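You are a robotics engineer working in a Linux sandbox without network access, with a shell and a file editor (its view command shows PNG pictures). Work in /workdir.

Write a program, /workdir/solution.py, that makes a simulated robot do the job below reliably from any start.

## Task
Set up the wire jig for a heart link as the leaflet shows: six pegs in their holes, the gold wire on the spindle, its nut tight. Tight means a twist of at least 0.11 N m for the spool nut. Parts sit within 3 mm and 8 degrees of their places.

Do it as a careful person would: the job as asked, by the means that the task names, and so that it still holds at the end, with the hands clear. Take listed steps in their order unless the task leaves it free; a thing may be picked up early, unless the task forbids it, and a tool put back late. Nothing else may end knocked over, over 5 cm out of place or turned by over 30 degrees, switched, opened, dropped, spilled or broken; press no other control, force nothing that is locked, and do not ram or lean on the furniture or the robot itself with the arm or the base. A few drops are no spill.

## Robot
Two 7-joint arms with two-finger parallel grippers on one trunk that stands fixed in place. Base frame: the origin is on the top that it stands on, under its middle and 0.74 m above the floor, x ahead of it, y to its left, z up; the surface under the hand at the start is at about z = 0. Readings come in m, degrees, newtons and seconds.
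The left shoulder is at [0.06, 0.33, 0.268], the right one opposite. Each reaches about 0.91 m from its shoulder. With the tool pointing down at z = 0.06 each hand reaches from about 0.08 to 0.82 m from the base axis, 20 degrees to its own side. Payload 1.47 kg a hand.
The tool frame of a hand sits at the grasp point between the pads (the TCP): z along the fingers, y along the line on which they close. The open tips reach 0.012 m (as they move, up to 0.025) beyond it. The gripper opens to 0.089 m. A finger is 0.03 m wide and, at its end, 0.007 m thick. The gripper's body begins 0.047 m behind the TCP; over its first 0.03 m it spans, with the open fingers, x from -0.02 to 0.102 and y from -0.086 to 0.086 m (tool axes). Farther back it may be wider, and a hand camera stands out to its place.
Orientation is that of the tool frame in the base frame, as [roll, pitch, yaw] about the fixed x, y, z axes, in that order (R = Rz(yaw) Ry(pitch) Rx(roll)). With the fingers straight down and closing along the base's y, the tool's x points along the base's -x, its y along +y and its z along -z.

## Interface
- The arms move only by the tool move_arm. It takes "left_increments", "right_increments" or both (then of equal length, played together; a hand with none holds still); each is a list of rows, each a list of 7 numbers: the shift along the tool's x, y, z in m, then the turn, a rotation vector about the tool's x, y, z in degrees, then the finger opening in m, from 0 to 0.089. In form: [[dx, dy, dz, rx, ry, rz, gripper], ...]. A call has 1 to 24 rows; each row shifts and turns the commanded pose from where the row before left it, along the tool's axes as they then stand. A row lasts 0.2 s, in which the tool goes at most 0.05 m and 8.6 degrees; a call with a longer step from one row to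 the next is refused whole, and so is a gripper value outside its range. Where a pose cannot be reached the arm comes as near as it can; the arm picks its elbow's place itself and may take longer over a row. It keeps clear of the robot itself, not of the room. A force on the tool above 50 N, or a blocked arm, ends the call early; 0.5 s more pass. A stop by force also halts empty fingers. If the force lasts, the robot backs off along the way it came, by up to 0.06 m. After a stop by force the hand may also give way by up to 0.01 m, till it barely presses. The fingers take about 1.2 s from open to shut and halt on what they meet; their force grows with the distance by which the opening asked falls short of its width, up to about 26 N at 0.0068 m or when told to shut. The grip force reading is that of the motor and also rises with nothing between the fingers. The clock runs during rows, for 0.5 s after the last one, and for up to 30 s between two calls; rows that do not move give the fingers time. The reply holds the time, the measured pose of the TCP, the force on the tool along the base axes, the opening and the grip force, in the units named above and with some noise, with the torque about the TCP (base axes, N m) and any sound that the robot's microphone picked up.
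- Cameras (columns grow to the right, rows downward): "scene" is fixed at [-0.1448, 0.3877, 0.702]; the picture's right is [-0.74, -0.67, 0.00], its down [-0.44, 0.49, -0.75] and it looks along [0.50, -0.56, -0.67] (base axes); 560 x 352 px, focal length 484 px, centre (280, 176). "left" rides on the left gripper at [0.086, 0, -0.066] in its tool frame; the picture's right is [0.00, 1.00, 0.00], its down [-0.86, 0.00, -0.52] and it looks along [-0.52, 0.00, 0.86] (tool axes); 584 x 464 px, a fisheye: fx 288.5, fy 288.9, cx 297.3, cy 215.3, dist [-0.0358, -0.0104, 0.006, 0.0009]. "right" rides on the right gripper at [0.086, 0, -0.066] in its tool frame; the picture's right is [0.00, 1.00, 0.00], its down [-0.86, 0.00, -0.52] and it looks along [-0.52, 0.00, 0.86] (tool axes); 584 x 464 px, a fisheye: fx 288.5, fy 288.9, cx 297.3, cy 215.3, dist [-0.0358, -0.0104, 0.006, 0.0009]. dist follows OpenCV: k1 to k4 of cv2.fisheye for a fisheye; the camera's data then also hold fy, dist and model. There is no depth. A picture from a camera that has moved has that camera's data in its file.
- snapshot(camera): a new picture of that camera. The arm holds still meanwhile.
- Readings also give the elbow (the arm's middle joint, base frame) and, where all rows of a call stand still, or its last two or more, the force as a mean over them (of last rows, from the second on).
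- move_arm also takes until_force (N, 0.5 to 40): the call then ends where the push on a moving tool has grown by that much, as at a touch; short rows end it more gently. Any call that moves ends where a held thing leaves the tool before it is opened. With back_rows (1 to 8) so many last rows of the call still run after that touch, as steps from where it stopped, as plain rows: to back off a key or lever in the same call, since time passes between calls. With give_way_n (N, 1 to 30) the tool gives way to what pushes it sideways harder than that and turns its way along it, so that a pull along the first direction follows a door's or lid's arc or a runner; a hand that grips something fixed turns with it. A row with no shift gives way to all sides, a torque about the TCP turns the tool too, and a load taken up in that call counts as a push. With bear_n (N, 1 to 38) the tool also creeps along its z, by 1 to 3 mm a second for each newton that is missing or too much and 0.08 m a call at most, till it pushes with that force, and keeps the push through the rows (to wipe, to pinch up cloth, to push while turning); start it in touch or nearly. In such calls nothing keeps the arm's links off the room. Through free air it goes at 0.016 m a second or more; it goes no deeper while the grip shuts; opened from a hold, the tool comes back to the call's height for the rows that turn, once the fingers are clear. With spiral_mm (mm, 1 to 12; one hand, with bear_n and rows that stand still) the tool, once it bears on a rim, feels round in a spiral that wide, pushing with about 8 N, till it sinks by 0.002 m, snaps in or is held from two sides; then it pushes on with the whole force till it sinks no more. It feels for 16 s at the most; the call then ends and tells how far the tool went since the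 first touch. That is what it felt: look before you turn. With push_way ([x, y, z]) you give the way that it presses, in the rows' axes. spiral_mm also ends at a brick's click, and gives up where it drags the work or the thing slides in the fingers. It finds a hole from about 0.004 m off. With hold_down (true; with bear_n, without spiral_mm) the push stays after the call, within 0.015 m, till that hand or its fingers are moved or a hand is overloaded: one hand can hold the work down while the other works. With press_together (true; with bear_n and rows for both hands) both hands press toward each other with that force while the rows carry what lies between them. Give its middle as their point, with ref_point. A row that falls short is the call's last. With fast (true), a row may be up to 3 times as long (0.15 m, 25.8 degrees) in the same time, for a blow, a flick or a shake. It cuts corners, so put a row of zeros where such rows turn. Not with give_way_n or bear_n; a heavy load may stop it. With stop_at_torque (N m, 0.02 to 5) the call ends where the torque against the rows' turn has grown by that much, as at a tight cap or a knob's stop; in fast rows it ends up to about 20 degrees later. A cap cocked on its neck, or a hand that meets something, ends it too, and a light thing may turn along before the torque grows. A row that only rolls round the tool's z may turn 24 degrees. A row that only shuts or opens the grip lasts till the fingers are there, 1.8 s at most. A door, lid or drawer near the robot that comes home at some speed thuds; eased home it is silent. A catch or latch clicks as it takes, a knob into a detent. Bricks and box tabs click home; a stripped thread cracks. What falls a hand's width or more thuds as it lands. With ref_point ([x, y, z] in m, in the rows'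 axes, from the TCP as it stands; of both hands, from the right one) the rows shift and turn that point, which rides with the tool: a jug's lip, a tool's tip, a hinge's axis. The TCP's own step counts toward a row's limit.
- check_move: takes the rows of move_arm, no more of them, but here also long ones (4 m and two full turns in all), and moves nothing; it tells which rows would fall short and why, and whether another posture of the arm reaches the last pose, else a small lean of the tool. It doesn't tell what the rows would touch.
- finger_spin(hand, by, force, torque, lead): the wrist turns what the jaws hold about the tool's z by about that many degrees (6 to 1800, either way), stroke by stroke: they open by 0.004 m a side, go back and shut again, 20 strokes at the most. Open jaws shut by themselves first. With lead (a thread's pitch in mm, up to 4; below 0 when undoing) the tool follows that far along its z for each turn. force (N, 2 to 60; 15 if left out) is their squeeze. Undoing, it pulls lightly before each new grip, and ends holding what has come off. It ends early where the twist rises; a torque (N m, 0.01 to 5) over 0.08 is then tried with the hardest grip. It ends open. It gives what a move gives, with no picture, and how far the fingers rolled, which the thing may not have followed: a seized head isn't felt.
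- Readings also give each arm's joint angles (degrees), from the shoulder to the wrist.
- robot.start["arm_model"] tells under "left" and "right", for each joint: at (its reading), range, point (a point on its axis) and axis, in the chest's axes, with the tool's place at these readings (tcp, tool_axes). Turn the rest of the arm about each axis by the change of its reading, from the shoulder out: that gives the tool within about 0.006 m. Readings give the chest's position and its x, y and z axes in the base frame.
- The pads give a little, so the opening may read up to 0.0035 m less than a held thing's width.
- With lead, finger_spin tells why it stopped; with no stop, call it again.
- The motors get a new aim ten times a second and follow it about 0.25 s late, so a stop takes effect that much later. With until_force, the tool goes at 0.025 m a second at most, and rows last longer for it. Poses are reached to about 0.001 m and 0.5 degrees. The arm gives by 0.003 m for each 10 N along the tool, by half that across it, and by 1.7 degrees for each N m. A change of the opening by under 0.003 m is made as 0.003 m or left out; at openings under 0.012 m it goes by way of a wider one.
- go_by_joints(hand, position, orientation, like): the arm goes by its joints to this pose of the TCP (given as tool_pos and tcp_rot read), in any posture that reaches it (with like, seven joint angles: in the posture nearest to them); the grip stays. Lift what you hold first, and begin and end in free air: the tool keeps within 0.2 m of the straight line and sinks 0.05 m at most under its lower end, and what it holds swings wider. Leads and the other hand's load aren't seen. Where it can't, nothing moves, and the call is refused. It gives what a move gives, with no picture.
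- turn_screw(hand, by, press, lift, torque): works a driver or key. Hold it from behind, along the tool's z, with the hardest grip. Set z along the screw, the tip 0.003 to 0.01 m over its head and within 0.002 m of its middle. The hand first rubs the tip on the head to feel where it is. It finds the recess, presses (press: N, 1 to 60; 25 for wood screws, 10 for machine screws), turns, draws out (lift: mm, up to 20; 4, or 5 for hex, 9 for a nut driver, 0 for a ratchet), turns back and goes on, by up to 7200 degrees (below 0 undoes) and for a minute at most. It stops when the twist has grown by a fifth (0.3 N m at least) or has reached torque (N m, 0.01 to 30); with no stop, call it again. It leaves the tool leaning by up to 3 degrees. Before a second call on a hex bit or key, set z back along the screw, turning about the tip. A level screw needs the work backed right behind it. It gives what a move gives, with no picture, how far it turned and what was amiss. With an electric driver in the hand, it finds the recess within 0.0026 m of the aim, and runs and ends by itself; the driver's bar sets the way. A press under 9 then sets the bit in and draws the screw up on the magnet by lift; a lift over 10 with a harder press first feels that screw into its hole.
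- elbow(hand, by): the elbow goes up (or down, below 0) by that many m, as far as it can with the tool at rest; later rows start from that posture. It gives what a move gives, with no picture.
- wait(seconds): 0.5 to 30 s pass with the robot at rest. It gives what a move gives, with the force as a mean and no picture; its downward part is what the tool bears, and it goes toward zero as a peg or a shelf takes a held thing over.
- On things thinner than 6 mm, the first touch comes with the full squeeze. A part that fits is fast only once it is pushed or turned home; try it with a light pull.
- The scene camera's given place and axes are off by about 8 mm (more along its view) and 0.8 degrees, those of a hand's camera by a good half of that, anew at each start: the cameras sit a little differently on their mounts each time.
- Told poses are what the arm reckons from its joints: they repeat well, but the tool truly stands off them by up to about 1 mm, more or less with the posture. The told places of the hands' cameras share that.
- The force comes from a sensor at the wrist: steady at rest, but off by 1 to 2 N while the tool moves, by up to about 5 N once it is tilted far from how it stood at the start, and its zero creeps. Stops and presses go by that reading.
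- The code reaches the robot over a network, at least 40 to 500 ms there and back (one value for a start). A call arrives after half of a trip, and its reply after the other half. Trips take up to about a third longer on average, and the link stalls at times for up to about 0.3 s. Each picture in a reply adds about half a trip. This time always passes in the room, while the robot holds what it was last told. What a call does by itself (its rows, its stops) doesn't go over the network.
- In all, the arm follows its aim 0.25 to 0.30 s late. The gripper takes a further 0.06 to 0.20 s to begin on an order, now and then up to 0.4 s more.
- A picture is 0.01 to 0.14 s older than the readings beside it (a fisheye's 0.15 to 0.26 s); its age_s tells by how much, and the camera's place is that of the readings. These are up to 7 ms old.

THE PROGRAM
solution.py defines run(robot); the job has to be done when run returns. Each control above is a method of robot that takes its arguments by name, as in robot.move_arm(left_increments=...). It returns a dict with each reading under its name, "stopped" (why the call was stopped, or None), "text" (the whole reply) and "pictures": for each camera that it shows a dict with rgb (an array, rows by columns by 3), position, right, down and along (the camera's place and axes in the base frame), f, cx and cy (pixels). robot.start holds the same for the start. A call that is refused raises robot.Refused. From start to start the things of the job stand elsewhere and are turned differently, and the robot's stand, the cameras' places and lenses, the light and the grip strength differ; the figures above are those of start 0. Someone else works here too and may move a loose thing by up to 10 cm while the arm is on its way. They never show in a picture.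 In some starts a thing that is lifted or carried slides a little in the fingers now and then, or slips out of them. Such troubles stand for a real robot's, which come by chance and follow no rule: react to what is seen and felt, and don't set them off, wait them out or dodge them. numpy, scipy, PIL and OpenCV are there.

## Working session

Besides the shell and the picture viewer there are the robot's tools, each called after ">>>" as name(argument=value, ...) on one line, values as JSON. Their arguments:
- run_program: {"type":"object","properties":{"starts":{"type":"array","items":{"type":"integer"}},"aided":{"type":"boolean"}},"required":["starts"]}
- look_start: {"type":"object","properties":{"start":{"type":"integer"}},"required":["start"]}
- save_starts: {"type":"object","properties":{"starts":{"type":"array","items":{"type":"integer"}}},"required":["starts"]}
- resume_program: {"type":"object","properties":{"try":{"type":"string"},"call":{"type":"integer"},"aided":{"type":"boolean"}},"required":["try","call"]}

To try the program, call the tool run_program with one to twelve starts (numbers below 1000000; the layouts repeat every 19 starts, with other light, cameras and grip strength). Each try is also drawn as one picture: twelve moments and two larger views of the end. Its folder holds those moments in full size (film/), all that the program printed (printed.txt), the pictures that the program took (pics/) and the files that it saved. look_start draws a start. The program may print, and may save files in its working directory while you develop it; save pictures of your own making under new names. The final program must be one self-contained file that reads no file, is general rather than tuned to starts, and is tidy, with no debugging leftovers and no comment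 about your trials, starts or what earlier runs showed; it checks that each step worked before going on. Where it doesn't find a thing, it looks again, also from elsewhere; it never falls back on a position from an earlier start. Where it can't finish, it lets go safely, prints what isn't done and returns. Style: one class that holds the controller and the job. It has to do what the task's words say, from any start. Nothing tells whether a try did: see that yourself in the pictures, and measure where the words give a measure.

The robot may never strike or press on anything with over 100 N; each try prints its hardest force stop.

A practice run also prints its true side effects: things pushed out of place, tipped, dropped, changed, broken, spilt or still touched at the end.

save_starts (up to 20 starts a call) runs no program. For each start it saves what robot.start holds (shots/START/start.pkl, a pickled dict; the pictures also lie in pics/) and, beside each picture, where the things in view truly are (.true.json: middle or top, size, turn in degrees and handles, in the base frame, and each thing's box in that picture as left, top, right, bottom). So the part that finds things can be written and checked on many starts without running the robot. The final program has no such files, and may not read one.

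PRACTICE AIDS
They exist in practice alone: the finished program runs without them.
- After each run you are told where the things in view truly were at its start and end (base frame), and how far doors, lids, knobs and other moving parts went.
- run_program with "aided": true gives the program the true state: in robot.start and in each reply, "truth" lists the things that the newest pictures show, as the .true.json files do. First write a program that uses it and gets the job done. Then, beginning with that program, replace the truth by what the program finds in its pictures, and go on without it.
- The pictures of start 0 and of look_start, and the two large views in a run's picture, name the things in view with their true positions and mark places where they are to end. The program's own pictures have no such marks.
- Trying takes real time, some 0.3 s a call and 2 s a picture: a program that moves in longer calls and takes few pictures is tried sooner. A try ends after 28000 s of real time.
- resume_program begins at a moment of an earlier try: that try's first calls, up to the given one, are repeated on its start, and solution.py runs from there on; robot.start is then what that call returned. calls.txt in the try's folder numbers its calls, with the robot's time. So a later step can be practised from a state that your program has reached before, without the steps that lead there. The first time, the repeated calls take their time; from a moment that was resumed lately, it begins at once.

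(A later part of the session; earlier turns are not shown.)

```bash
cd /workdir; cat > solution.py <<'E'
import numpy as np, pickle
from scipy.spatial.transform import Rotation as Rot

def rot(rpy): return Rot.from_euler('xyz',rpy,degrees=True).as_matrix()
class A:
    def __init__(s,robot):
        s.r=robot; s.last=robot.start; s.n=0
        s.p={h:np.array(robot.start[h+'_tool_pos']) for h in ('left','right')}
        s.R={h:rot(robot.start[h+'_tcp_rot']) for h in ('left','right')}
        s.g={h:0.089 for h in s.p}
    def go(s,h,p,R,g=None,**k):
        if g is not None: s.g[h]=g
        p=np.array(p,float)
        rv=Rot.from_matrix(s.R[h].T@R).as_rotvec(degrees=True)
        d=p-s.p[h]
        n=int(max(1,np.ceil(np.linalg.norm(d)/0.04),np.ceil(np.linalg.norm(rv)/8)))
        rows=[];Rc=s.R[h]
        for i in range(n):
            rows.append(list(Rc.T@d/n)+list(rv/n)+[s.g[h]])
            Rc=Rc@Rot.from_rotvec(rv/n,degrees=True).as_matrix()
        for i in range(0,n,24):
            s.last=s.r.move_arm(**{h+'_increments':[[float(x) for x in r] for r in rows[i:i+24]]},**k)
        s.p[h]=p;s.R[h]=R
        print(s.last['text'], list(s.last.keys()), list(s.last['pictures'].keys()))
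    def snap(s,h,name):
        r=s.r.snapshot(camera=h)
        print(r['text'])
        pickle.dump(r,open(name+'.pkl','wb'))
def down(yaw=0,pitch=0):
    return Rot.from_euler('z',yaw,degrees=True).as_matrix()@Rot.from_euler('y',pitch,degrees=True).as_matrix()@np.diag([-1.,1,-1])
def run(robot):
    a=A(robot)
    a.go('left',[0.35,0.35,0.3],down())
    for i,y in enumerate([0.08,-0.03,-0.14]):
        a.go('right',[0.42,y,0.24],down(0,-15))
        a.snap('right',f'leaf_hi{i}')
    for i,y in enumerate([-0.16,-0.08,0.02,0.11]):
        a.go('right',[0.47,y,0.21],down(0,-25))
        a.snap('right',f'leaf_hi2{i}')
    for i,y in enumerate([0.1,0.02,-0.08,-0.17]):
        a.go('right',[0.44,y,0.11],down(0,-20))
        a.snap('right',f'leaf_lo{i}')
    a.go('right',[0.33,-0.03,0.15],down())
    a.snap('right','jig0')
    a.go('right',[0.285,0.0,0.11],down())
    a.snap('right','jig1')
    a.go('right',[0.34,0.0,0.11],down(0,30))
    a.snap('right','jig2')
E
```

```text
(no output)
```

View /workdir/runs/002_start13/pics/000_scene.png

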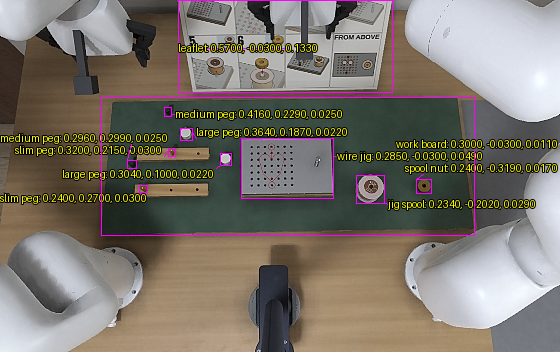

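>>> run_program(starts=[13], aided=true)

```text
start 13: the program ran to its end; ended at 23 s after 29 calls; force stops 0; side effects: none; picture: runs/003_start13/film.png
truly, at the start (base frame, m): large peg middle [0.304, 0.1, 0.022], turned -42.0 degrees; large peg middle [0.364, 0.187, 0.022], turned -118.0 degrees; slim peg middle [0.32, 0.215, 0.03], turned -90.0 degrees; slim peg middle [0.24, 0.27, 0.03], turned -90.0 degrees; medium peg middle [0.416, 0.229, 0.025], turned 142.0 degrees; medium peg middle [0.296, 0.299, 0.025], turned -14.0 degrees; jig spool middle [0.234, -0.202, 0.029], turned 59.0 degrees; spool nut middle [0.24, -0.319, 0.017], turned -167.0 degrees; leaflet middle [0.57, -0.03, 0.133], turned -90.0 degrees; wire jig middle [0.285, -0.03, 0.049], turned -90.0 degrees; work board middle [0.3, -0.03, 0.011], turned -90.0 degrees
truly, at the end (base frame, m): large peg middle [0.304, 0.1, 0.022], turned -42.0 degrees; large peg middle [0.364, 0.187, 0.022], turned -118.0 degrees; slim peg middle [0.32, 0.215, 0.03], turned -90.0 degrees; slim peg middle [0.24, 0.27, 0.03], turned -90.0 degrees; medium peg middle [0.416, 0.229, 0.025], turned 142.0 degrees; medium peg middle [0.296, 0.299, 0.025], turned -14.0 degrees; jig spool middle [0.234, -0.202, 0.029], turned 59.0 degrees; spool nut middle [0.24, -0.319, 0.017], turned -167.0 degrees; wire jig middle [0.285, -0.03, 0.049], turned -90.0 degrees; work board middle [0.3, -0.03, 0.011], turned -90.0 degrees; leaflet middle [0.57, -0.03, 0.133], turned -90.0 degrees
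oints allow a turn about the tool's z of", 'chest position', 'chest axes', 'truth', 'pictures'] []
taken
time: 20.9
left_tool_pos: [0.3497, 0.3497, 0.2995]
left_tcp_rot: [180.0, -0.1, -179.9]
left_ft_force: [-0.1, -0.2, -0.2]
left_moment: [0.03, -0.03, -0.01]
left_finger_gap: 0.0889
left_grasp_force: 0.1
left_joint angles: [38.9, -45.1, -30.0, 136.9, -20.7, 84.6, -161.1]
left_elbow: [-0.0599, 0.4599, 0.5069]
right_tool_pos: [0.2848, 0.0002, 0.1097]
right_tcp_rot: [-179.9, -0.2, 179.9]
right_ft_force: [0.1, 0.2, 0.1]
right_moment: [-0.02, 0.0, 0.0]
right_finger_gap: 0.0889
right_grasp_force: 0.2
right_joint angles: [37.6, -2.5, 18.1, 141.2, 1.4, 41.4, -125.2]
right_elbow: [0.079, -0.295, 0.5631]
right joints allow a turn about the tool's z of: [300.0, -50.0]
chest position: [0.0001, 0.0001, 0.2681]
chest axes: [[1.0, 0.0, 0.0], [0.0, 1.0, 0.0], [0.0, 0.0, 1.0]] ['stopped', 'text', 'time', 'left_tool_pos', 'left_tcp_rot', 'left_ft_force', 'left_moment', 'left_finger_gap', 'left_grasp_force', 'left_joint angles', 'left_elbow', 'right_tool_pos', 'right_tcp_rot', 'right_ft_force', 'right_moment', 'right_finger_gap', 'right_grasp_force', 'right_joint angles', 'right_elbow', "right joints allow a turn about the tool's z of", 'chest position', 'chest axes', 'truth', 'pictures'] []
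taken
time: 22.5
left_tool_pos: [0.3497, 0.3497, 0.2995]
left_tcp_rot: [180.0, -0.1, -179.9]
left_ft_force: [-0.3, -0.1, 0.0]
left_moment: [0.01, -0.05, 0.0]
left_finger_gap: 0.0889
left_grasp_force: 0.0
left_joint angles: [38.9, -45.1, -29.9, 136.9, -20.7, 84.6, -161.1]
left_elbow: [-0.0599, 0.4599, 0.5069]
right_tool_pos: [0.3397, -0.0005, 0.1104]
right_tcp_rot: [179.7, -29.9, -179.9]
right_ft_force: [-0.6, 0.0, 0.1]
right_moment: [-0.01, -0.07, -0.01]
right_finger_gap: 0.0889
right_grasp_force: 0.1
right_joint angles: [31.3, 19.2, 9.6, 113.1, 17.0, 71.9, -147.9]
right_elbow: [0.1801, -0.247, 0.5281]
right joints allow a turn about the tool's z of: [330.0, -30.0]
chest position: [0.0001, 0.0001, 0.2681]
chest axes: [[1.0, 0.0, 0.0], [0.0, 1.0, 0.0], [0.0, 0.0, 1.0]] ['stopped', 'text', 'time', 'left_tool_pos', 'left_tcp_rot', 'left_ft_force', 'left_moment', 'left_finger_gap', 'left_grasp_force', 'left_joint angles', 'left_elbow', 'right_tool_pos', 'right_tcp_rot', 'right_ft_force', 'right_moment', 'right_finger_gap', 'right_grasp_force', 'right_joint angles', 'right_elbow', "right joints allow a turn about the tool's z of", 'chest position', 'chest axes', 'truth', 'pictures'] []
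taken
```

```bash
cd /workdir; ls runs/003_start13 runs/003_start13/*/; cat runs/003_start13/calls.txt | cut -c1-200 | head -20; cat > util.py <<'E'
import pickle,json,numpy as np,cv2
def project(cam,P):
    P=np.asarray(P,float)
    d=P-cam['position']
    x=d@cam['right'];y=d@cam['down'];z=d@cam['along']
    if cam.get('model')=='fisheye':
        r=np.hypot(x,y)+1e-12;t=np.arctan2(r,z);k=cam['dist']
        td=t*(1+k[0]*t**2+k[1]*t**4+k[2]*t**6+k[3]*t**8)
        return np.stack([cam['cx']+cam['f']*td*x/r,cam['cy']+cam['fy']*td*y/r],-1)
    return np.stack([cam['cx']+cam['f']*x/z,cam['cy']+cam['f']*y/z],-1)
def ortho(cam,o,u,v,w,h,res,interp=cv2.INTER_CUBIC):
    a,b=np.meshgrid(np.arange(int(w/res))*res,np.arange(int(h/res))*res)
    P=np.array(o)+a[...,None]*np.array(u)+b[...,None]*np.array(v)
    m=project(cam,P).astype(np.float32)
    return cv2.remap(cam['rgb'],m[...,0],m[...,1],interp)
def save(n,im): cv2.imwrite(n,im[...,::-1] if im.ndim==3 else im)
def loadpic(png):
    c=json.load(open(png.replace('.png','.json')))
    for k in ('position','right','down','along','dist'):
        if k in c: c[k]=np.array(c[k])
    c['rgb']=cv2.imread(png)[...,::-1].copy()
    return c
def grid(ims,n):
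    ims=list(ims)
    while len(ims)%n: ims.append(ims[0]*0)
    return np.vstack([np.hstack(ims[i:i+n]) for i in range(0,len(ims),n)])
E
python3 - <<'E'
from util import *
import glob
ims=[]
for f in sorted(glob.glob('runs/003_start13/pics/*right.png')):
    print(f); ims.append(loadpic(f)['rgb'][::-1,::-1])
save('a.png',grid(ims[:9],3)); save('b.png',grid(ims[9:],3))
E
```

```text
runs/003_start13:
calls.txt
film
film.png
jig0.pkl
jig1.pkl
jig2.pkl
leaf_hi0.pkl
leaf_hi1.pkl
leaf_hi2.pkl
leaf_hi20.pkl
leaf_hi21.pkl
leaf_hi22.pkl
leaf_hi23.pkl
leaf_lo0.pkl
leaf_lo1.pkl
leaf_lo2.pkl
leaf_lo3.pkl
pics
printed.txt
solution.py

runs/003_start13/film/:
00_0s.png
01_0s.png
02_6s.png
03_6s.png
04_11s.png
05_11s.png
06_16s.png
07_16s.png
08_22s.png
09_22s.png
10_23s.png
11_23s.png

runs/003_start13/pics/:
000_left.json
000_left.png
000_right.json
000_right.png
000_scene.json
000_scene.png
003_right.json
003_right.png
005_right.json
005_right.png
008_right.json
008_right.png
010_right.json
010_right.png
012_right.json
012_right.png
014_right.json
014_right.png
017_right.json
017_right.png
019_right.json
019_right.png
021_right.json
021_right.png
023_right.json
023_right.png
026_right.json
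026_right.png
028_right.json
028_right.png
030_right.json
030_right.png
033_right.json
033_right.png
1 1.2 s move_arm
2 2.7 s move_arm
3 2.8 s snapshot
4 4.1 s move_arm
5 4.2 s snapshot
6 5.5 s move_arm
7 5.6 s snapshot
8 6.8 s move_arm
9 6.9 s snapshot
10 8.0 s move_arm
11 8.1 s snapshot
12 9.4 s move_arm
13 9.5 s snapshot
14 10.8 s move_arm
15 10.9 s snapshot
16 12.2 s move_arm
17 12.4 s snapshot
18 13.4 s move_arm
19 13.6 s snapshot
20 14.9 s move_arm
runs/003_start13/pics/000_right.png
runs/003_start13/pics/003_right.png
runs/003_start13/pics/005_right.png
runs/003_start13/pics/008_right.png
runs/003_start13/pics/010_right.png
runs/003_start13/pics/012_right.png
runs/003_start13/pics/014_right.png
runs/003_start13/pics/017_right.png
runs/003_start13/pics/019_right.png
runs/003_start13/pics/021_right.png
runs/003_start13/pics/023_right.png
runs/003_start13/pics/026_right.png
runs/003_start13/pics/028_right.png
runs/003_start13/pics/030_right.png
runs/003_start13/pics/033_right.png
```

View /workdir/a.png

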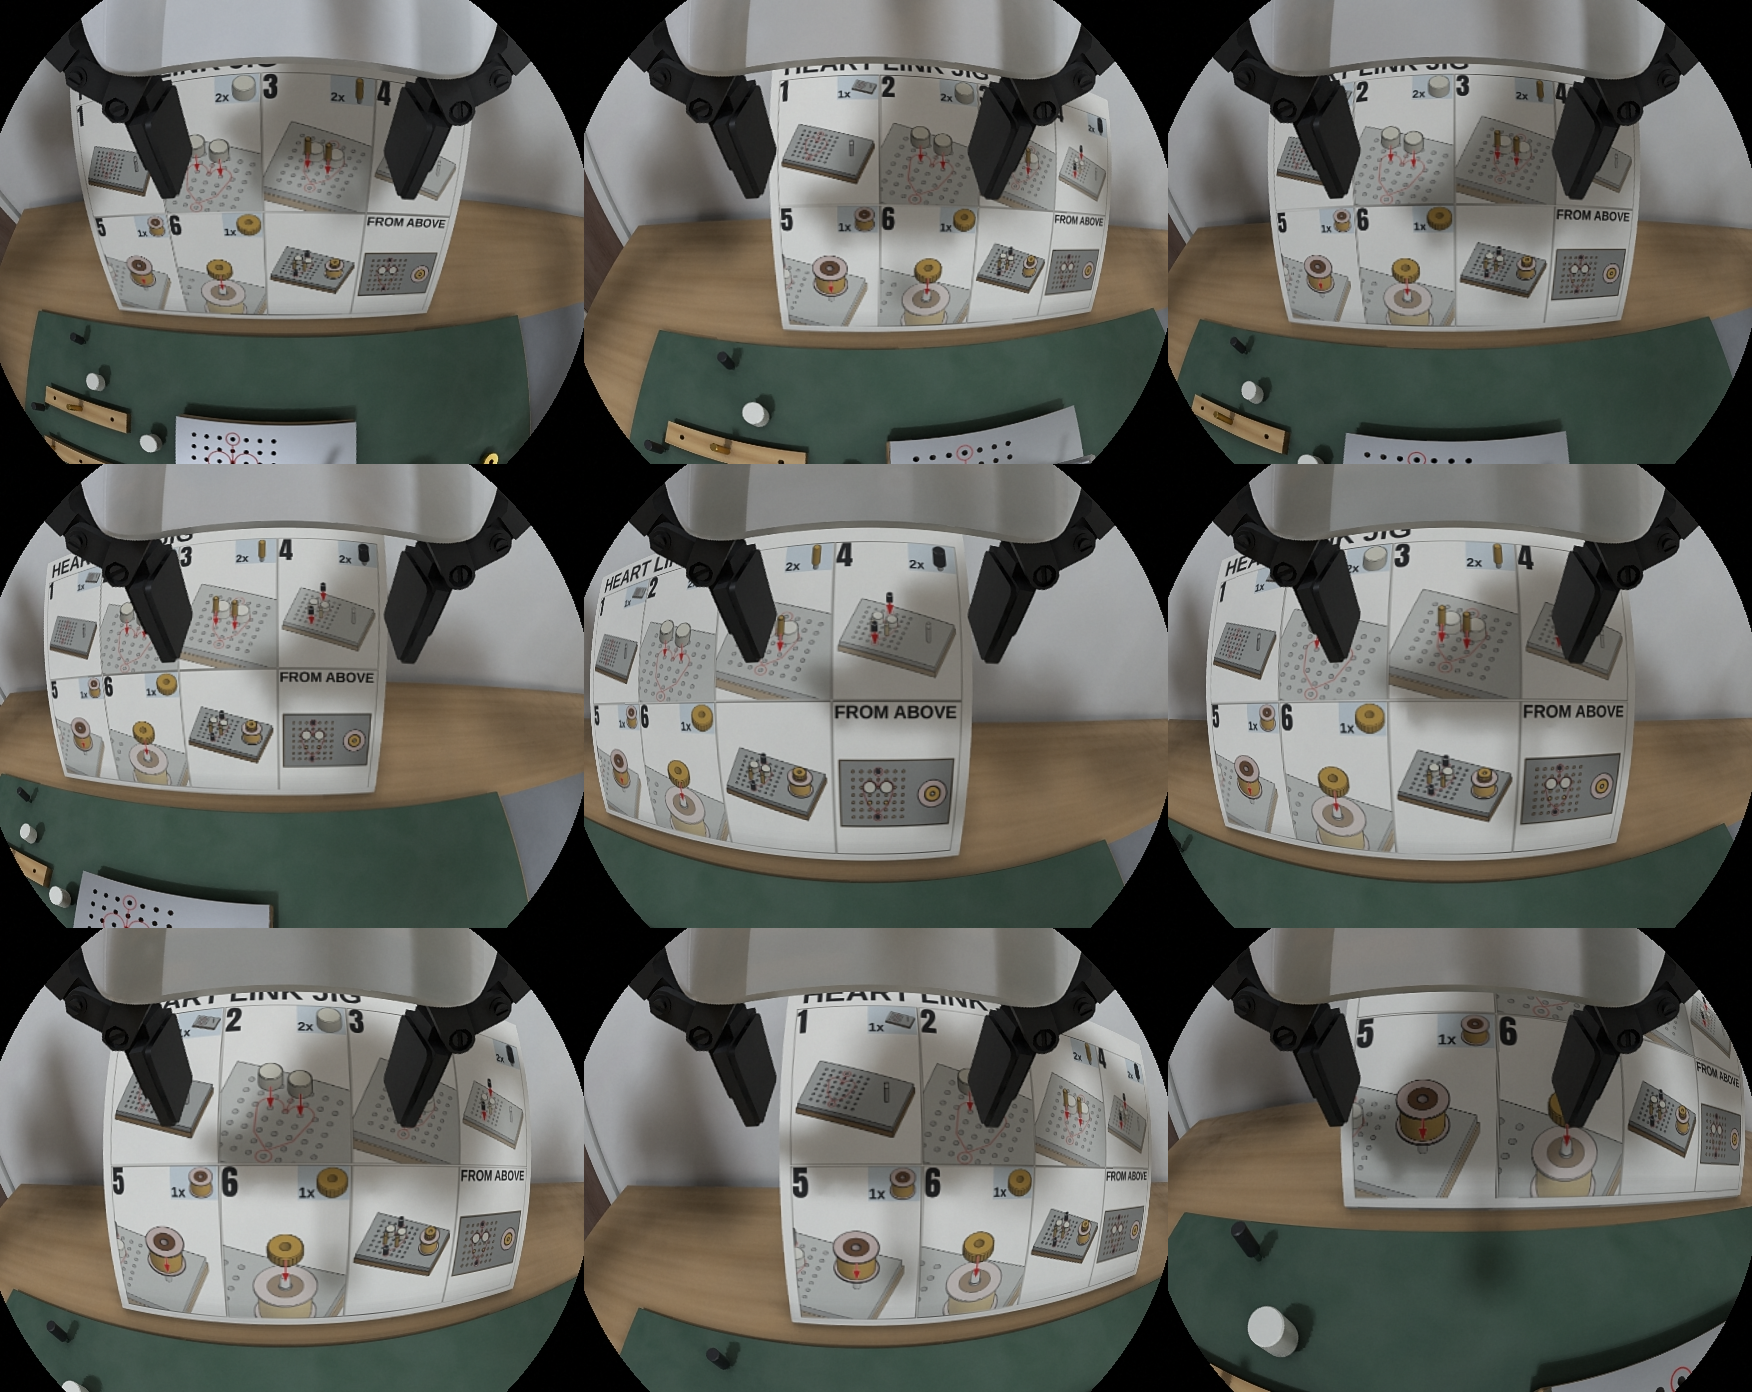

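View /workdir/b.png

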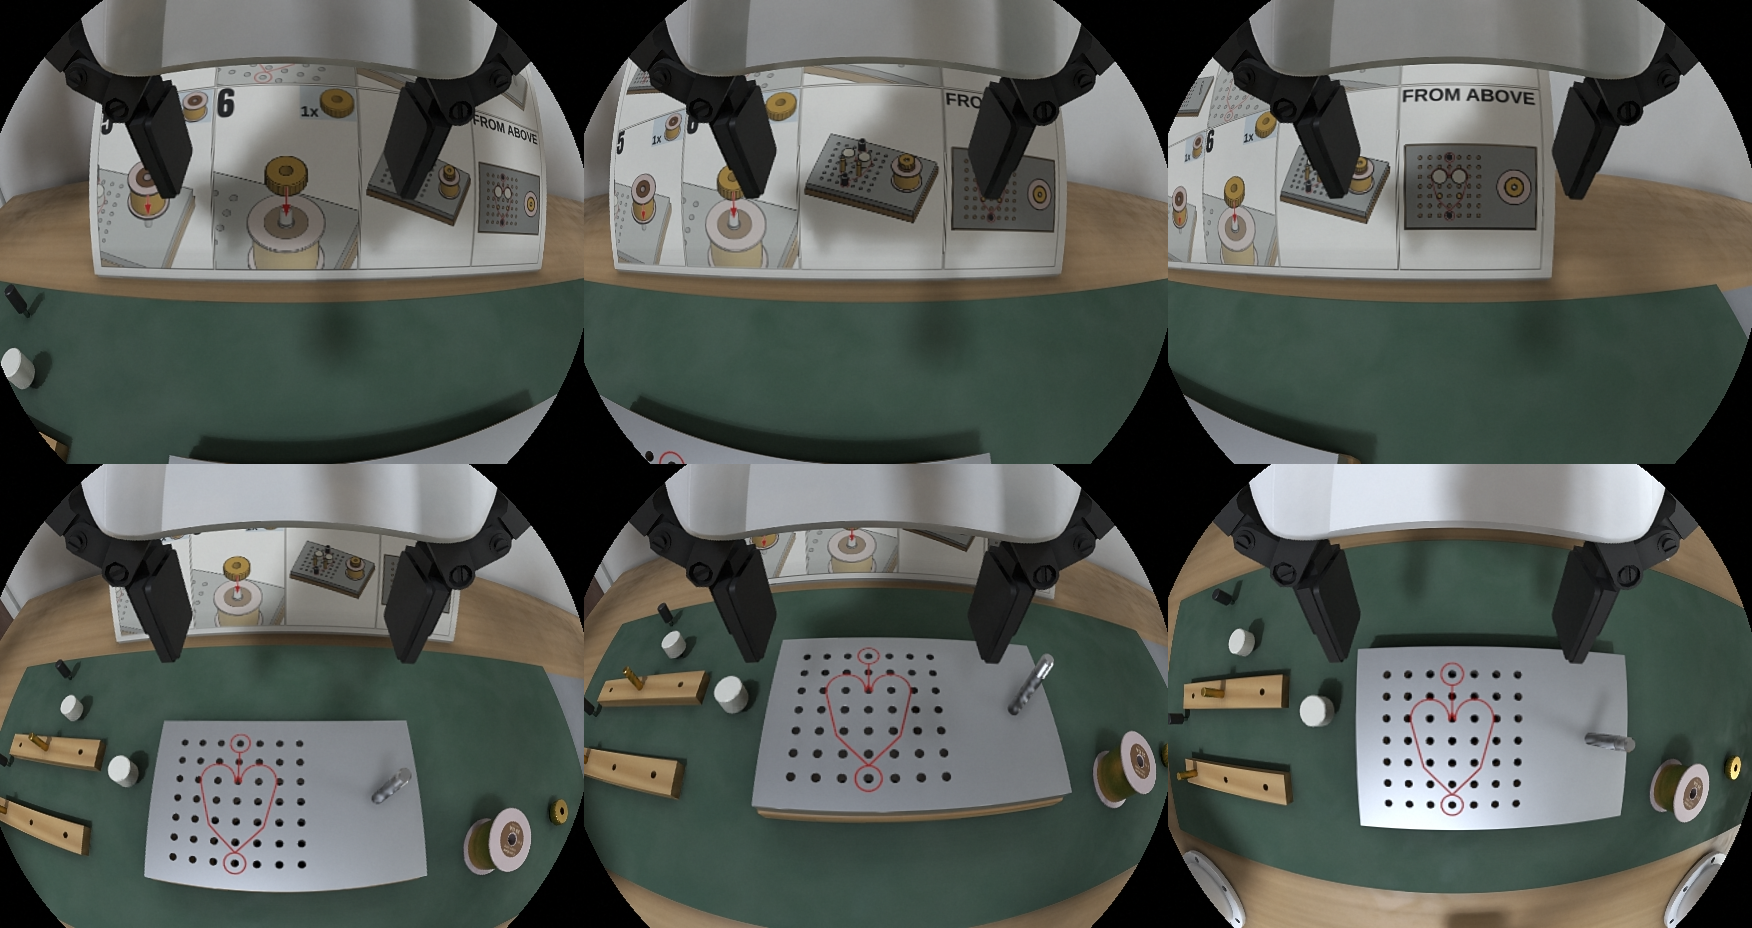

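```bash
cd /workdir; python3 - <<'E'
from util import *
c=loadpic('runs/003_start13/pics/026_right.png')
im=c['rgb'][::-1,::-1]
a=cv2.resize(im[130:240,225:385],None,fx=6,fy=6,interpolation=cv2.INTER_CUBIC)
c=loadpic('runs/003_start13/pics/023_right.png')
im=c['rgb'][::-1,::-1]
b=cv2.resize(im[120:230,205:365],None,fx=6,fy=6,interpolation=cv2.INTER_CUBIC)
o=[]
for n in ('030','033'):
  c=loadpic(f'runs/003_start13/pics/{n}_right.png')
  o.append(ortho(c,[0.285+0.075,-0.03+0.11,0.030],[0,-1,0],[-1,0,0],0.24,0.15,0.00025))
save('a.png',np.vstack([cv2.convertScaleAbs(np.hstack([a,b]),alpha=1.6),np.hstack(o)]))
E
```

```text
(no output)
```

View /workdir/a.png

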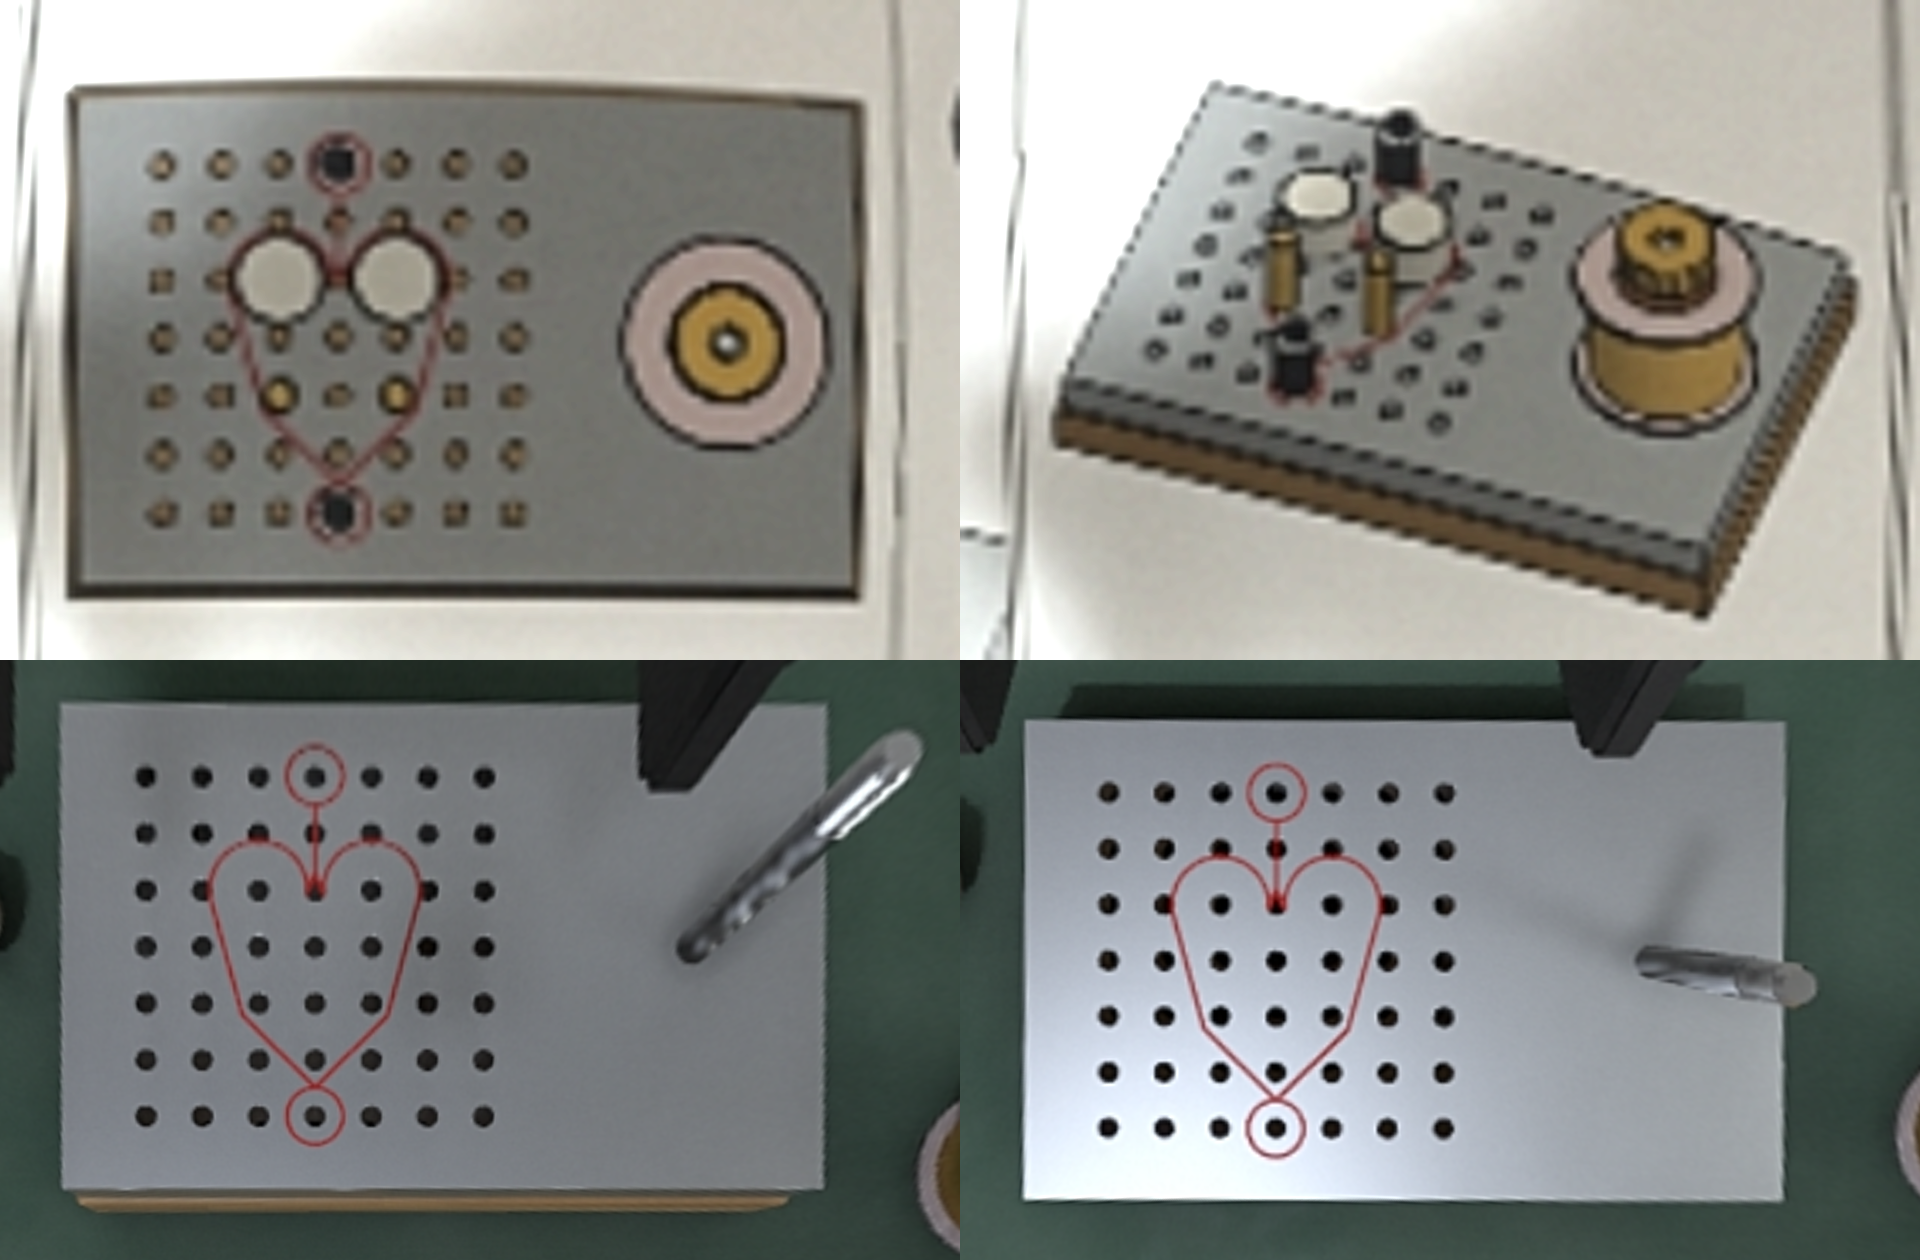

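```bash
cd /workdir; python3 - <<'E'
from util import *
from scipy.spatial.transform import Rotation as Rot
np.set_printoptions(precision=4,suppress=True)
for i in range(0,19,4):
    s=pickle.load(open(f'shots/{i}/start.pkl','rb'))
    for h in ('left','right'):
        R=Rot.from_euler('xyz',s[h+'_tcp_rot'],degrees=True).as_matrix();c=s['pictures'][h]
        print(i,h,R.T@(c['position']-s[h+'_tool_pos']),R.T@c['along'],R.T@c['right'],c['f'],c['fy'],c['cx'],c['cy'],c['dist'])
r=pickle.load(open('runs/003_start13/jig1.pkl','rb'))
print(r['truth'])
E
cat > base0.py <<'E'
import numpy as np, pickle
from scipy.spatial.transform import Rotation as Rot
np.set_printoptions(precision=4,suppress=True,linewidth=200)
def rot(rpy): return Rot.from_euler('xyz',rpy,degrees=True).as_matrix()
class A:
    def __init__(s,robot):
        s.r=robot; s.last=robot.start; s.n=0
        s.p={h:np.array(robot.start[h+'_tool_pos']) for h in ('left','right')}
        s.R={h:rot(robot.start[h+'_tcp_rot']) for h in ('left','right')}
        s.g={h:0.089 for h in s.p}
    def sync(s,h):
        s.p[h]=np.array(s.last[h+'_tool_pos']); s.R[h]=rot(s.last[h+'_tcp_rot'])
    def show(s,h,tag=''):
        l=s.last
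        print(tag,l['time'],l[h+'_tool_pos'],l[h+'_tcp_rot'],'F',l[h+'_ft_force'],'M',l[h+'_moment'],'gap',l[h+'_finger_gap'],l[h+'_grasp_force'],l['stopped'],'|',l['text'].split('time:')[0].strip(),'|',l['text'].split('chest axes')[1].partition('\n')[2])
    def go(s,h,p=None,R=None,g=None,step=0.04,hold=0,**k):
        if g is not None: s.g[h]=g
        p=s.p[h] if p is None else np.array(p,float)
        R=s.R[h] if R is None else R
        rv=Rot.from_matrix(s.R[h].T@R).as_rotvec(degrees=True)
        d=p-s.p[h]
        n=int(max(1,np.ceil(np.linalg.norm(d)/step),np.ceil(np.linalg.norm(rv)/8)))
        rows=[];Rc=s.R[h]
        for i in range(n):
            rows.append(list(Rc.T@d/n)+list(rv/n)+[s.g[h]])
            Rc=Rc@Rot.from_rotvec(rv/n,degrees=True).as_matrix()
        rows+=[[0]*6+[s.g[h]]]*hold
        for i in range(0,len(rows),24):
            s.last=s.r.move_arm(**{h+'_increments':[[float(x) for x in r] for r in rows[i:i+24]]},**k)
        s.p[h]=p;s.R[h]=R
        s.show(h,f'go {p}')
        if s.last['stopped'] or k: s.sync(h)
    def snap(s,h,name):
        r=s.r.snapshot(camera=h); s.last=r
        pickle.dump(r,open(name+'.pkl','wb'))
        return r
def down(yaw=0,pitch=0):
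    return Rot.from_euler('z',yaw,degrees=True).as_matrix()@Rot.from_euler('y',pitch,degrees=True).as_matrix()@np.diag([-1.,1,-1])
E
cat base0.py - > solution.py <<'E'
def run(robot):
    a=A(robot)
    a.go('right',[0.3,-0.42,0.25],down())
    G=np.array([0.285,-0.099,0.029])
    for i,(yaw,pitch,z) in enumerate([(0,0,.13),(45,0,.13),(90,0,.13),(135,0,.13),(180,0,.13),(180,20,.13),(90,30,.13),(90,-15,.17),(0,30,.13),(0,0,.2)]):
        a.go('left',[G[0],G[1],z],down(yaw,pitch),hold=2)
        a.snap('left',f'cal{i}')
    for nm,p in dict(lying=[0.327,0.014,0.085],large=[0.248,0.015,0.075],slim=[0.24,0.17,0.085],med=[0.303,0.253,0.075]).items():
        a.go('left',[p[0],p[1],0.13],down())
        a.go('left',p,down(),hold=2)
        a.snap('left',nm+'0')
        a.go('left',[p[0],p[1],0.12],down(90,0))
        a.go('left',[p[0],p[1]-0.03,0.11],down(90,-20),hold=2)
        a.snap('left',nm+'1')
        a.go('left',[p[0],p[1],0.13],down(90,0))
    a.go('left',[0.3,0.3,0.25],down())
    for nm,p in dict(spool=[0.401,-0.211,0.085],nut=[0.193,-0.32,0.05],spin=[0.285,-0.193,0.12]).items():
        a.go('right',[p[0],p[1],0.15],down())
        a.go('right',p,down(),hold=2)
        a.snap('right',nm+'0')
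        a.go('right',[p[0]+0.04,p[1],p[2]+0.02],down(0,25),hold=2)
        a.snap('right',nm+'1')
        a.go('right',[p[0],p[1],0.15],down())
    # fingers seen by the other hand
    a.go('right',[0.33,-0.05,0.2],down(0,0))
    a.go('left',[0.33,0.25,0.2],down(0,0))
    a.go('left',[0.33,0.15,0.2],down(90,0))
    a.go('left',[0.33,0.15,0.2],down(180,0))
    a.go('left',[0.33,0.15,0.2],down(270,0))
    a.go('left',[0.33,0.08,0.16],down(270,-45),hold=2)
    for i,g in enumerate([0.089,0.04,0.012]):
        a.go('right',g=g); a.snap('left',f'fingA{i}'); a.snap('right',f'fingS{i}')
    a.go('right',[0.33,-0.08,0.2],down(-90,0))
    for i,g in enumerate([0.012,0.03,0.06,0.089]):
        a.go('right',g=g); a.snap('left',f'fingB{i}')
E
```

```text
0 left [ 0.086   0.0018 -0.0665] [-0.517   0.0009  0.856 ] [-0.0001  1.     -0.001 ] 288.5 288.9 297.3 215.3 [-0.0358 -0.0104  0.006   0.0009]
0 right [ 0.0864 -0.0009 -0.0657] [-0.5176  0.0014  0.8556] [ 0.0001  1.     -0.0017] 288.5 288.9 297.3 215.3 [-0.0358 -0.0104  0.006   0.0009]
4 left [ 0.0855 -0.0014 -0.0666] [-0.5169 -0.0006  0.8561] [-0.0005  1.      0.0003] 288.5 288.9 297.3 215.3 [-0.0358 -0.0104  0.006   0.0009]
4 right [ 0.087   0.0008 -0.0656] [-0.5173 -0.0005  0.8558] [-0.0006  1.      0.0002] 288.5 288.9 297.3 215.3 [-0.0358 -0.0104  0.006   0.0009]
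8 left [ 0.0886  0.0006 -0.0666] [-0.5163 -0.0012  0.8564] [-0.0005  1.      0.0011] 288.5 288.9 297.3 215.3 [-0.0358 -0.0104  0.006   0.0009]
8 right [ 0.0852 -0.0001 -0.0655] [-0.5162 -0.0011  0.8565] [-0.0006  1.      0.0008] 288.5 288.9 297.3 215.3 [-0.0358 -0.0104  0.006   0.0009]
12 left [ 0.0887  0.0008 -0.067 ] [-0.5164  0.001   0.8563] [ 0.0004  1.     -0.001 ] 288.5 288.9 297.3 215.3 [-0.0358 -0.0104  0.006   0.0009]
12 right [ 0.0853 -0.0003 -0.0657] [-0.5171  0.0024  0.8559] [ 0.0019  1.     -0.0016] 288.5 288.9 297.3 215.3 [-0.0358 -0.0104  0.006   0.0009]
16 left [ 0.0883 -0.0001 -0.0665] [-0.5177  0.0024  0.8555] [ 0.0007  1.     -0.0025] 288.5 288.9 297.3 215.3 [-0.0358 -0.0104  0.006   0.0009]
16 right [ 0.0855  0.0003 -0.0656] [-0.5182  0.0012  0.8553] [ 0.0013  1.     -0.0006] 288.5 288.9 297.3 215.3 [-0.0358 -0.0104  0.006   0.0009]
[{'name': 'large peg', 'centre': [0.304, 0.1, 0.022], 'size': [0.022, 0.022, 0.026], 'yaw': -42.0, 'tilt': 0, 'foot_top_z': [0.009, 0.035]}, {'name': 'large peg', 'centre': [0.364, 0.187, 0.022], 'size': [0.022, 0.022, 0.026], 'yaw': -118.0, 'tilt': 0, 'foot_top_z': [0.009, 0.035]}, {'name': 'slim peg', 'centre': [0.32, 0.215, 0.03], 'size': [0.008, 0.008, 0.038], 'yaw': -90.0, 'tilt': 0, 'foot_top_z': [0.011, 0.049]}, {'name': 'slim peg', 'centre': [0.24, 0.27, 0.03], 'size': [0.008, 0.008, 0.038], 'yaw': -90.0, 'tilt': 0, 'foot_top_z': [0.011, 0.049]}, {'name': 'medium peg', 'centre': [0.416, 0.229, 0.025], 'size': [0.012, 0.012, 0.032], 'yaw': 142.0, 'tilt': 0, 'foot_top_z': [0.009, 0.041]}, {'name': 'medium peg', 'centre': [0.296, 0.299, 0.025], 'size': [0.012, 0.012, 0.032], 'yaw': -14.0, 'tilt': 0, 'foot_top_z': [0.009, 0.041]}, {'name': 'jig spool', 'centre': [0.234, -0.202, 0.029], 'size': [0.052, 0.052, 0.039], 'yaw':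 59.0, 'tilt': 0, 'foot_top_z': [0.009, 0.048]}, {'name': 'spool nut', 'centre': [0.24, -0.319, 0.017], 'size': [0.028, 0.028, 0.015], 'yaw': -167.0, 'tilt': 0, 'foot_top_z': [0.009, 0.024]}, {'name': 'wire jig', 'centre': [0.285, -0.03, 0.049], 'size': [0.194, 0.124, 0.08], 'yaw': -90.0, 'tilt': 0, 'foot_top_z': [0.009, 0.089]}, {'name': 'work board', 'centre': [0.3, -0.03, 0.011], 'size': [0.78, 0.3, 0.021], 'yaw': -90.0, 'tilt': 0, 'foot_top_z': [0.0, 0.021]}, {'name': 'leaflet', 'centre': [0.57, -0.03, 0.133], 'size': [0.42, 0.193, 0.265], 'yaw': -90.0, 'tilt': 0, 'foot_top_z': [0.0, 0.265]}]
```

>>> run_program(starts=[8], aided=true)

```text
start 8: the program ran to its end; ended at 136 s after 92 calls; force stops 0; side effects: none; picture: runs/004_start8/film.png
truly, at the start (base frame, m): large peg middle [0.327, 0.014, 0.02], turned -180.0 degrees; large peg middle [0.248, 0.015, 0.022], turned -177.0 degrees; slim peg middle [0.32, 0.115, 0.03], turned -90.0 degrees; slim peg middle [0.24, 0.17, 0.03], turned -90.0 degrees; medium peg middle [0.399, 0.207, 0.025], turned 123.0 degrees; medium peg middle [0.303, 0.253, 0.025], turned -67.0 degrees; jig spool middle [0.401, -0.211, 0.029], turned 75.0 degrees; spool nut middle [0.193, -0.32, 0.017], turned -109.0 degrees; wire jig middle [0.285, -0.13, 0.049], turned -90.0 degrees; leaflet middle [0.565, -0.163, 0.133], turned -90.0 degrees; work board middle [0.3, -0.13, 0.011], turned -90.0 degrees
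truly, at the end (base frame, m): large peg middle [0.327, 0.014, 0.02], turned -180.0 degrees; large peg middle [0.248, 0.015, 0.022], turned -177.0 degrees; slim peg middle [0.32, 0.115, 0.03], turned -90.0 degrees; slim peg middle [0.24, 0.17, 0.03], turned -90.0 degrees; medium peg middle [0.399, 0.207, 0.025], turned 123.0 degrees; jig spool middle [0.401, -0.211, 0.029], turned 75.0 degrees; spool nut middle [0.193, -0.32, 0.017], turned -109.0 degrees; work board middle [0.3, -0.13, 0.011], turned -90.0 degrees; wire jig middle [0.285, -0.13, 0.049], turned -90.0 degrees; leaflet middle [0.565, -0.163, 0.133], turned -90.0 degrees
179.9, 0.0, 179.9] F [-0.2, -0.2, -0.1] M [0.03, -0.03, 0.0] gap 0.0889 0.1 None |  | 
go [ 0.285 -0.193  0.12 ] 100.4 [0.322, -0.1737, 0.2058] [-179.9, 0.0, 179.9] F [-0.6, 0.2, 0.2] M [-0.02, -0.08, 0.0] gap 0.0889 0.0 None |  | 
go [ 0.325 -0.193  0.14 ] 102.7 [0.3617, -0.1733, 0.2257] [-179.8, -25.0, 179.9] F [-0.4, 0.3, 0.0] M [-0.04, -0.05, 0.02] gap 0.0889 0.0 None |  | 
go [ 0.285 -0.193  0.15 ] 104.5 [0.3222, -0.1736, 0.2357] [180.0, 0.0, 179.9] F [0.1, 0.0, 0.0] M [0.0, 0.02, 0.0] gap 0.0889 0.1 None |  | 
go [ 0.33 -0.05  0.2 ] 106.8 [0.3666, -0.0317, 0.2854] [180.0, -0.1, 179.9] F [-0.3, 0.5, 0.2] M [-0.08, -0.05, 0.01] gap 0.0889 0.1 None |  | 
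go [0.33 0.25 0.2 ] 108.0 [0.3295, 0.2494, 0.198] [179.8, -0.3, -179.8] F [-0.2, 0.0, 0.1] M [-0.02, -0.02, 0.01] gap 0.0889 0.0 None |  | 
go [0.33 0.15 0.2 ] 111.1 [0.3307, 0.15, 0.1988] [-179.9, -0.1, -89.6] F [0.2, -0.5, 0.4] M [0.05, 0.02, 0.01] gap 0.0889 0.0 None |  | 
go [0.33 0.15 0.2 ] 114.2 [0.3303, 0.1499, 0.1985] [179.9, 0.0, 0.1] F [-0.1, -0.4, 0.1] M [0.05, -0.02, 0.0] gap 0.0889 0.1 None |  | 
go [0.33 0.15 0.2 ] 117.4 [0.3299, 0.1495, 0.1988] [179.9, 0.2, 90.2] F [0.0, -0.3, 0.2] M [0.03, -0.01, 0.0] gap 0.0889 0.0 None |  | 
go [0.33 0.08 0.16] 119.7 [0.3305, 0.08, 0.1589] [-179.9, 44.8, 90.0] F [-0.5, 0.0, 0.4] M [0.04, -0.07, 0.06] gap 0.0889 0.0 None |  | 
go [ 0.33 -0.05  0.2 ] 121.4 [0.3667, -0.0301, 0.2853] [180.0, -0.1, 179.9] F [-0.6, 0.3, -0.1] M [-0.05, -0.09, 0.01] gap 0.0889 0.1 None |  | 
go [ 0.33 -0.05  0.2 ] 123.8 [0.3667, -0.0302, 0.2853] [180.0, -0.1, 179.9] F [-0.6, 0.1, -0.1] M [-0.02, -0.08, 0.01] gap 0.0403 0.0 None |  | 
go [ 0.33 -0.05  0.2 ] 126.0 [0.3668, -0.0302, 0.2853] [180.0, -0.1, 179.9] F [-0.5, -0.1, -0.2] M [0.01, -0.07, 0.01] gap 0.0125 0.0 None |  | 
go [ 0.33 -0.08  0.2 ] 129.8 [0.3663, -0.0605, 0.2859] [179.8, -0.1, 90.1] F [-0.3, 0.5, -0.1] M [-0.07, -0.04, 0.01] gap 0.0125 0.0 None |  | 
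go [ 0.33 -0.08  0.2 ] 130.7 [0.3663, -0.0605, 0.2857] [179.8, -0.1, 90.3] F [-0.2, 0.5, 0.1] M [-0.07, -0.03, 0.01] gap 0.0125 0.1 None |  | 
go [ 0.33 -0.08  0.2 ] 132.3 [0.3663, -0.0605, 0.2857] [179.8, -0.1, 89.8] F [-0.2, 0.3, -0.1] M [-0.04, -0.03, 0.0] gap 0.0304 0.0 None |  | 
go [ 0.33 -0.08  0.2 ] 134.0 [0.3663, -0.0605, 0.2856] [179.8, -0.1, 89.8] F [-0.2, 0.0, 0.0] M [0.0, -0.03, 0.0] gap 0.0604 0.0 None |  | 
go [ 0.33 -0.08  0.2 ] 135.9 [0.3663, -0.0605, 0.2856] [179.8, -0.1, 89.8] F [-0.1, 0.2, -0.1] M [-0.03, -0.01, 0.0] gap 0.0889 0.0 None |  |
```

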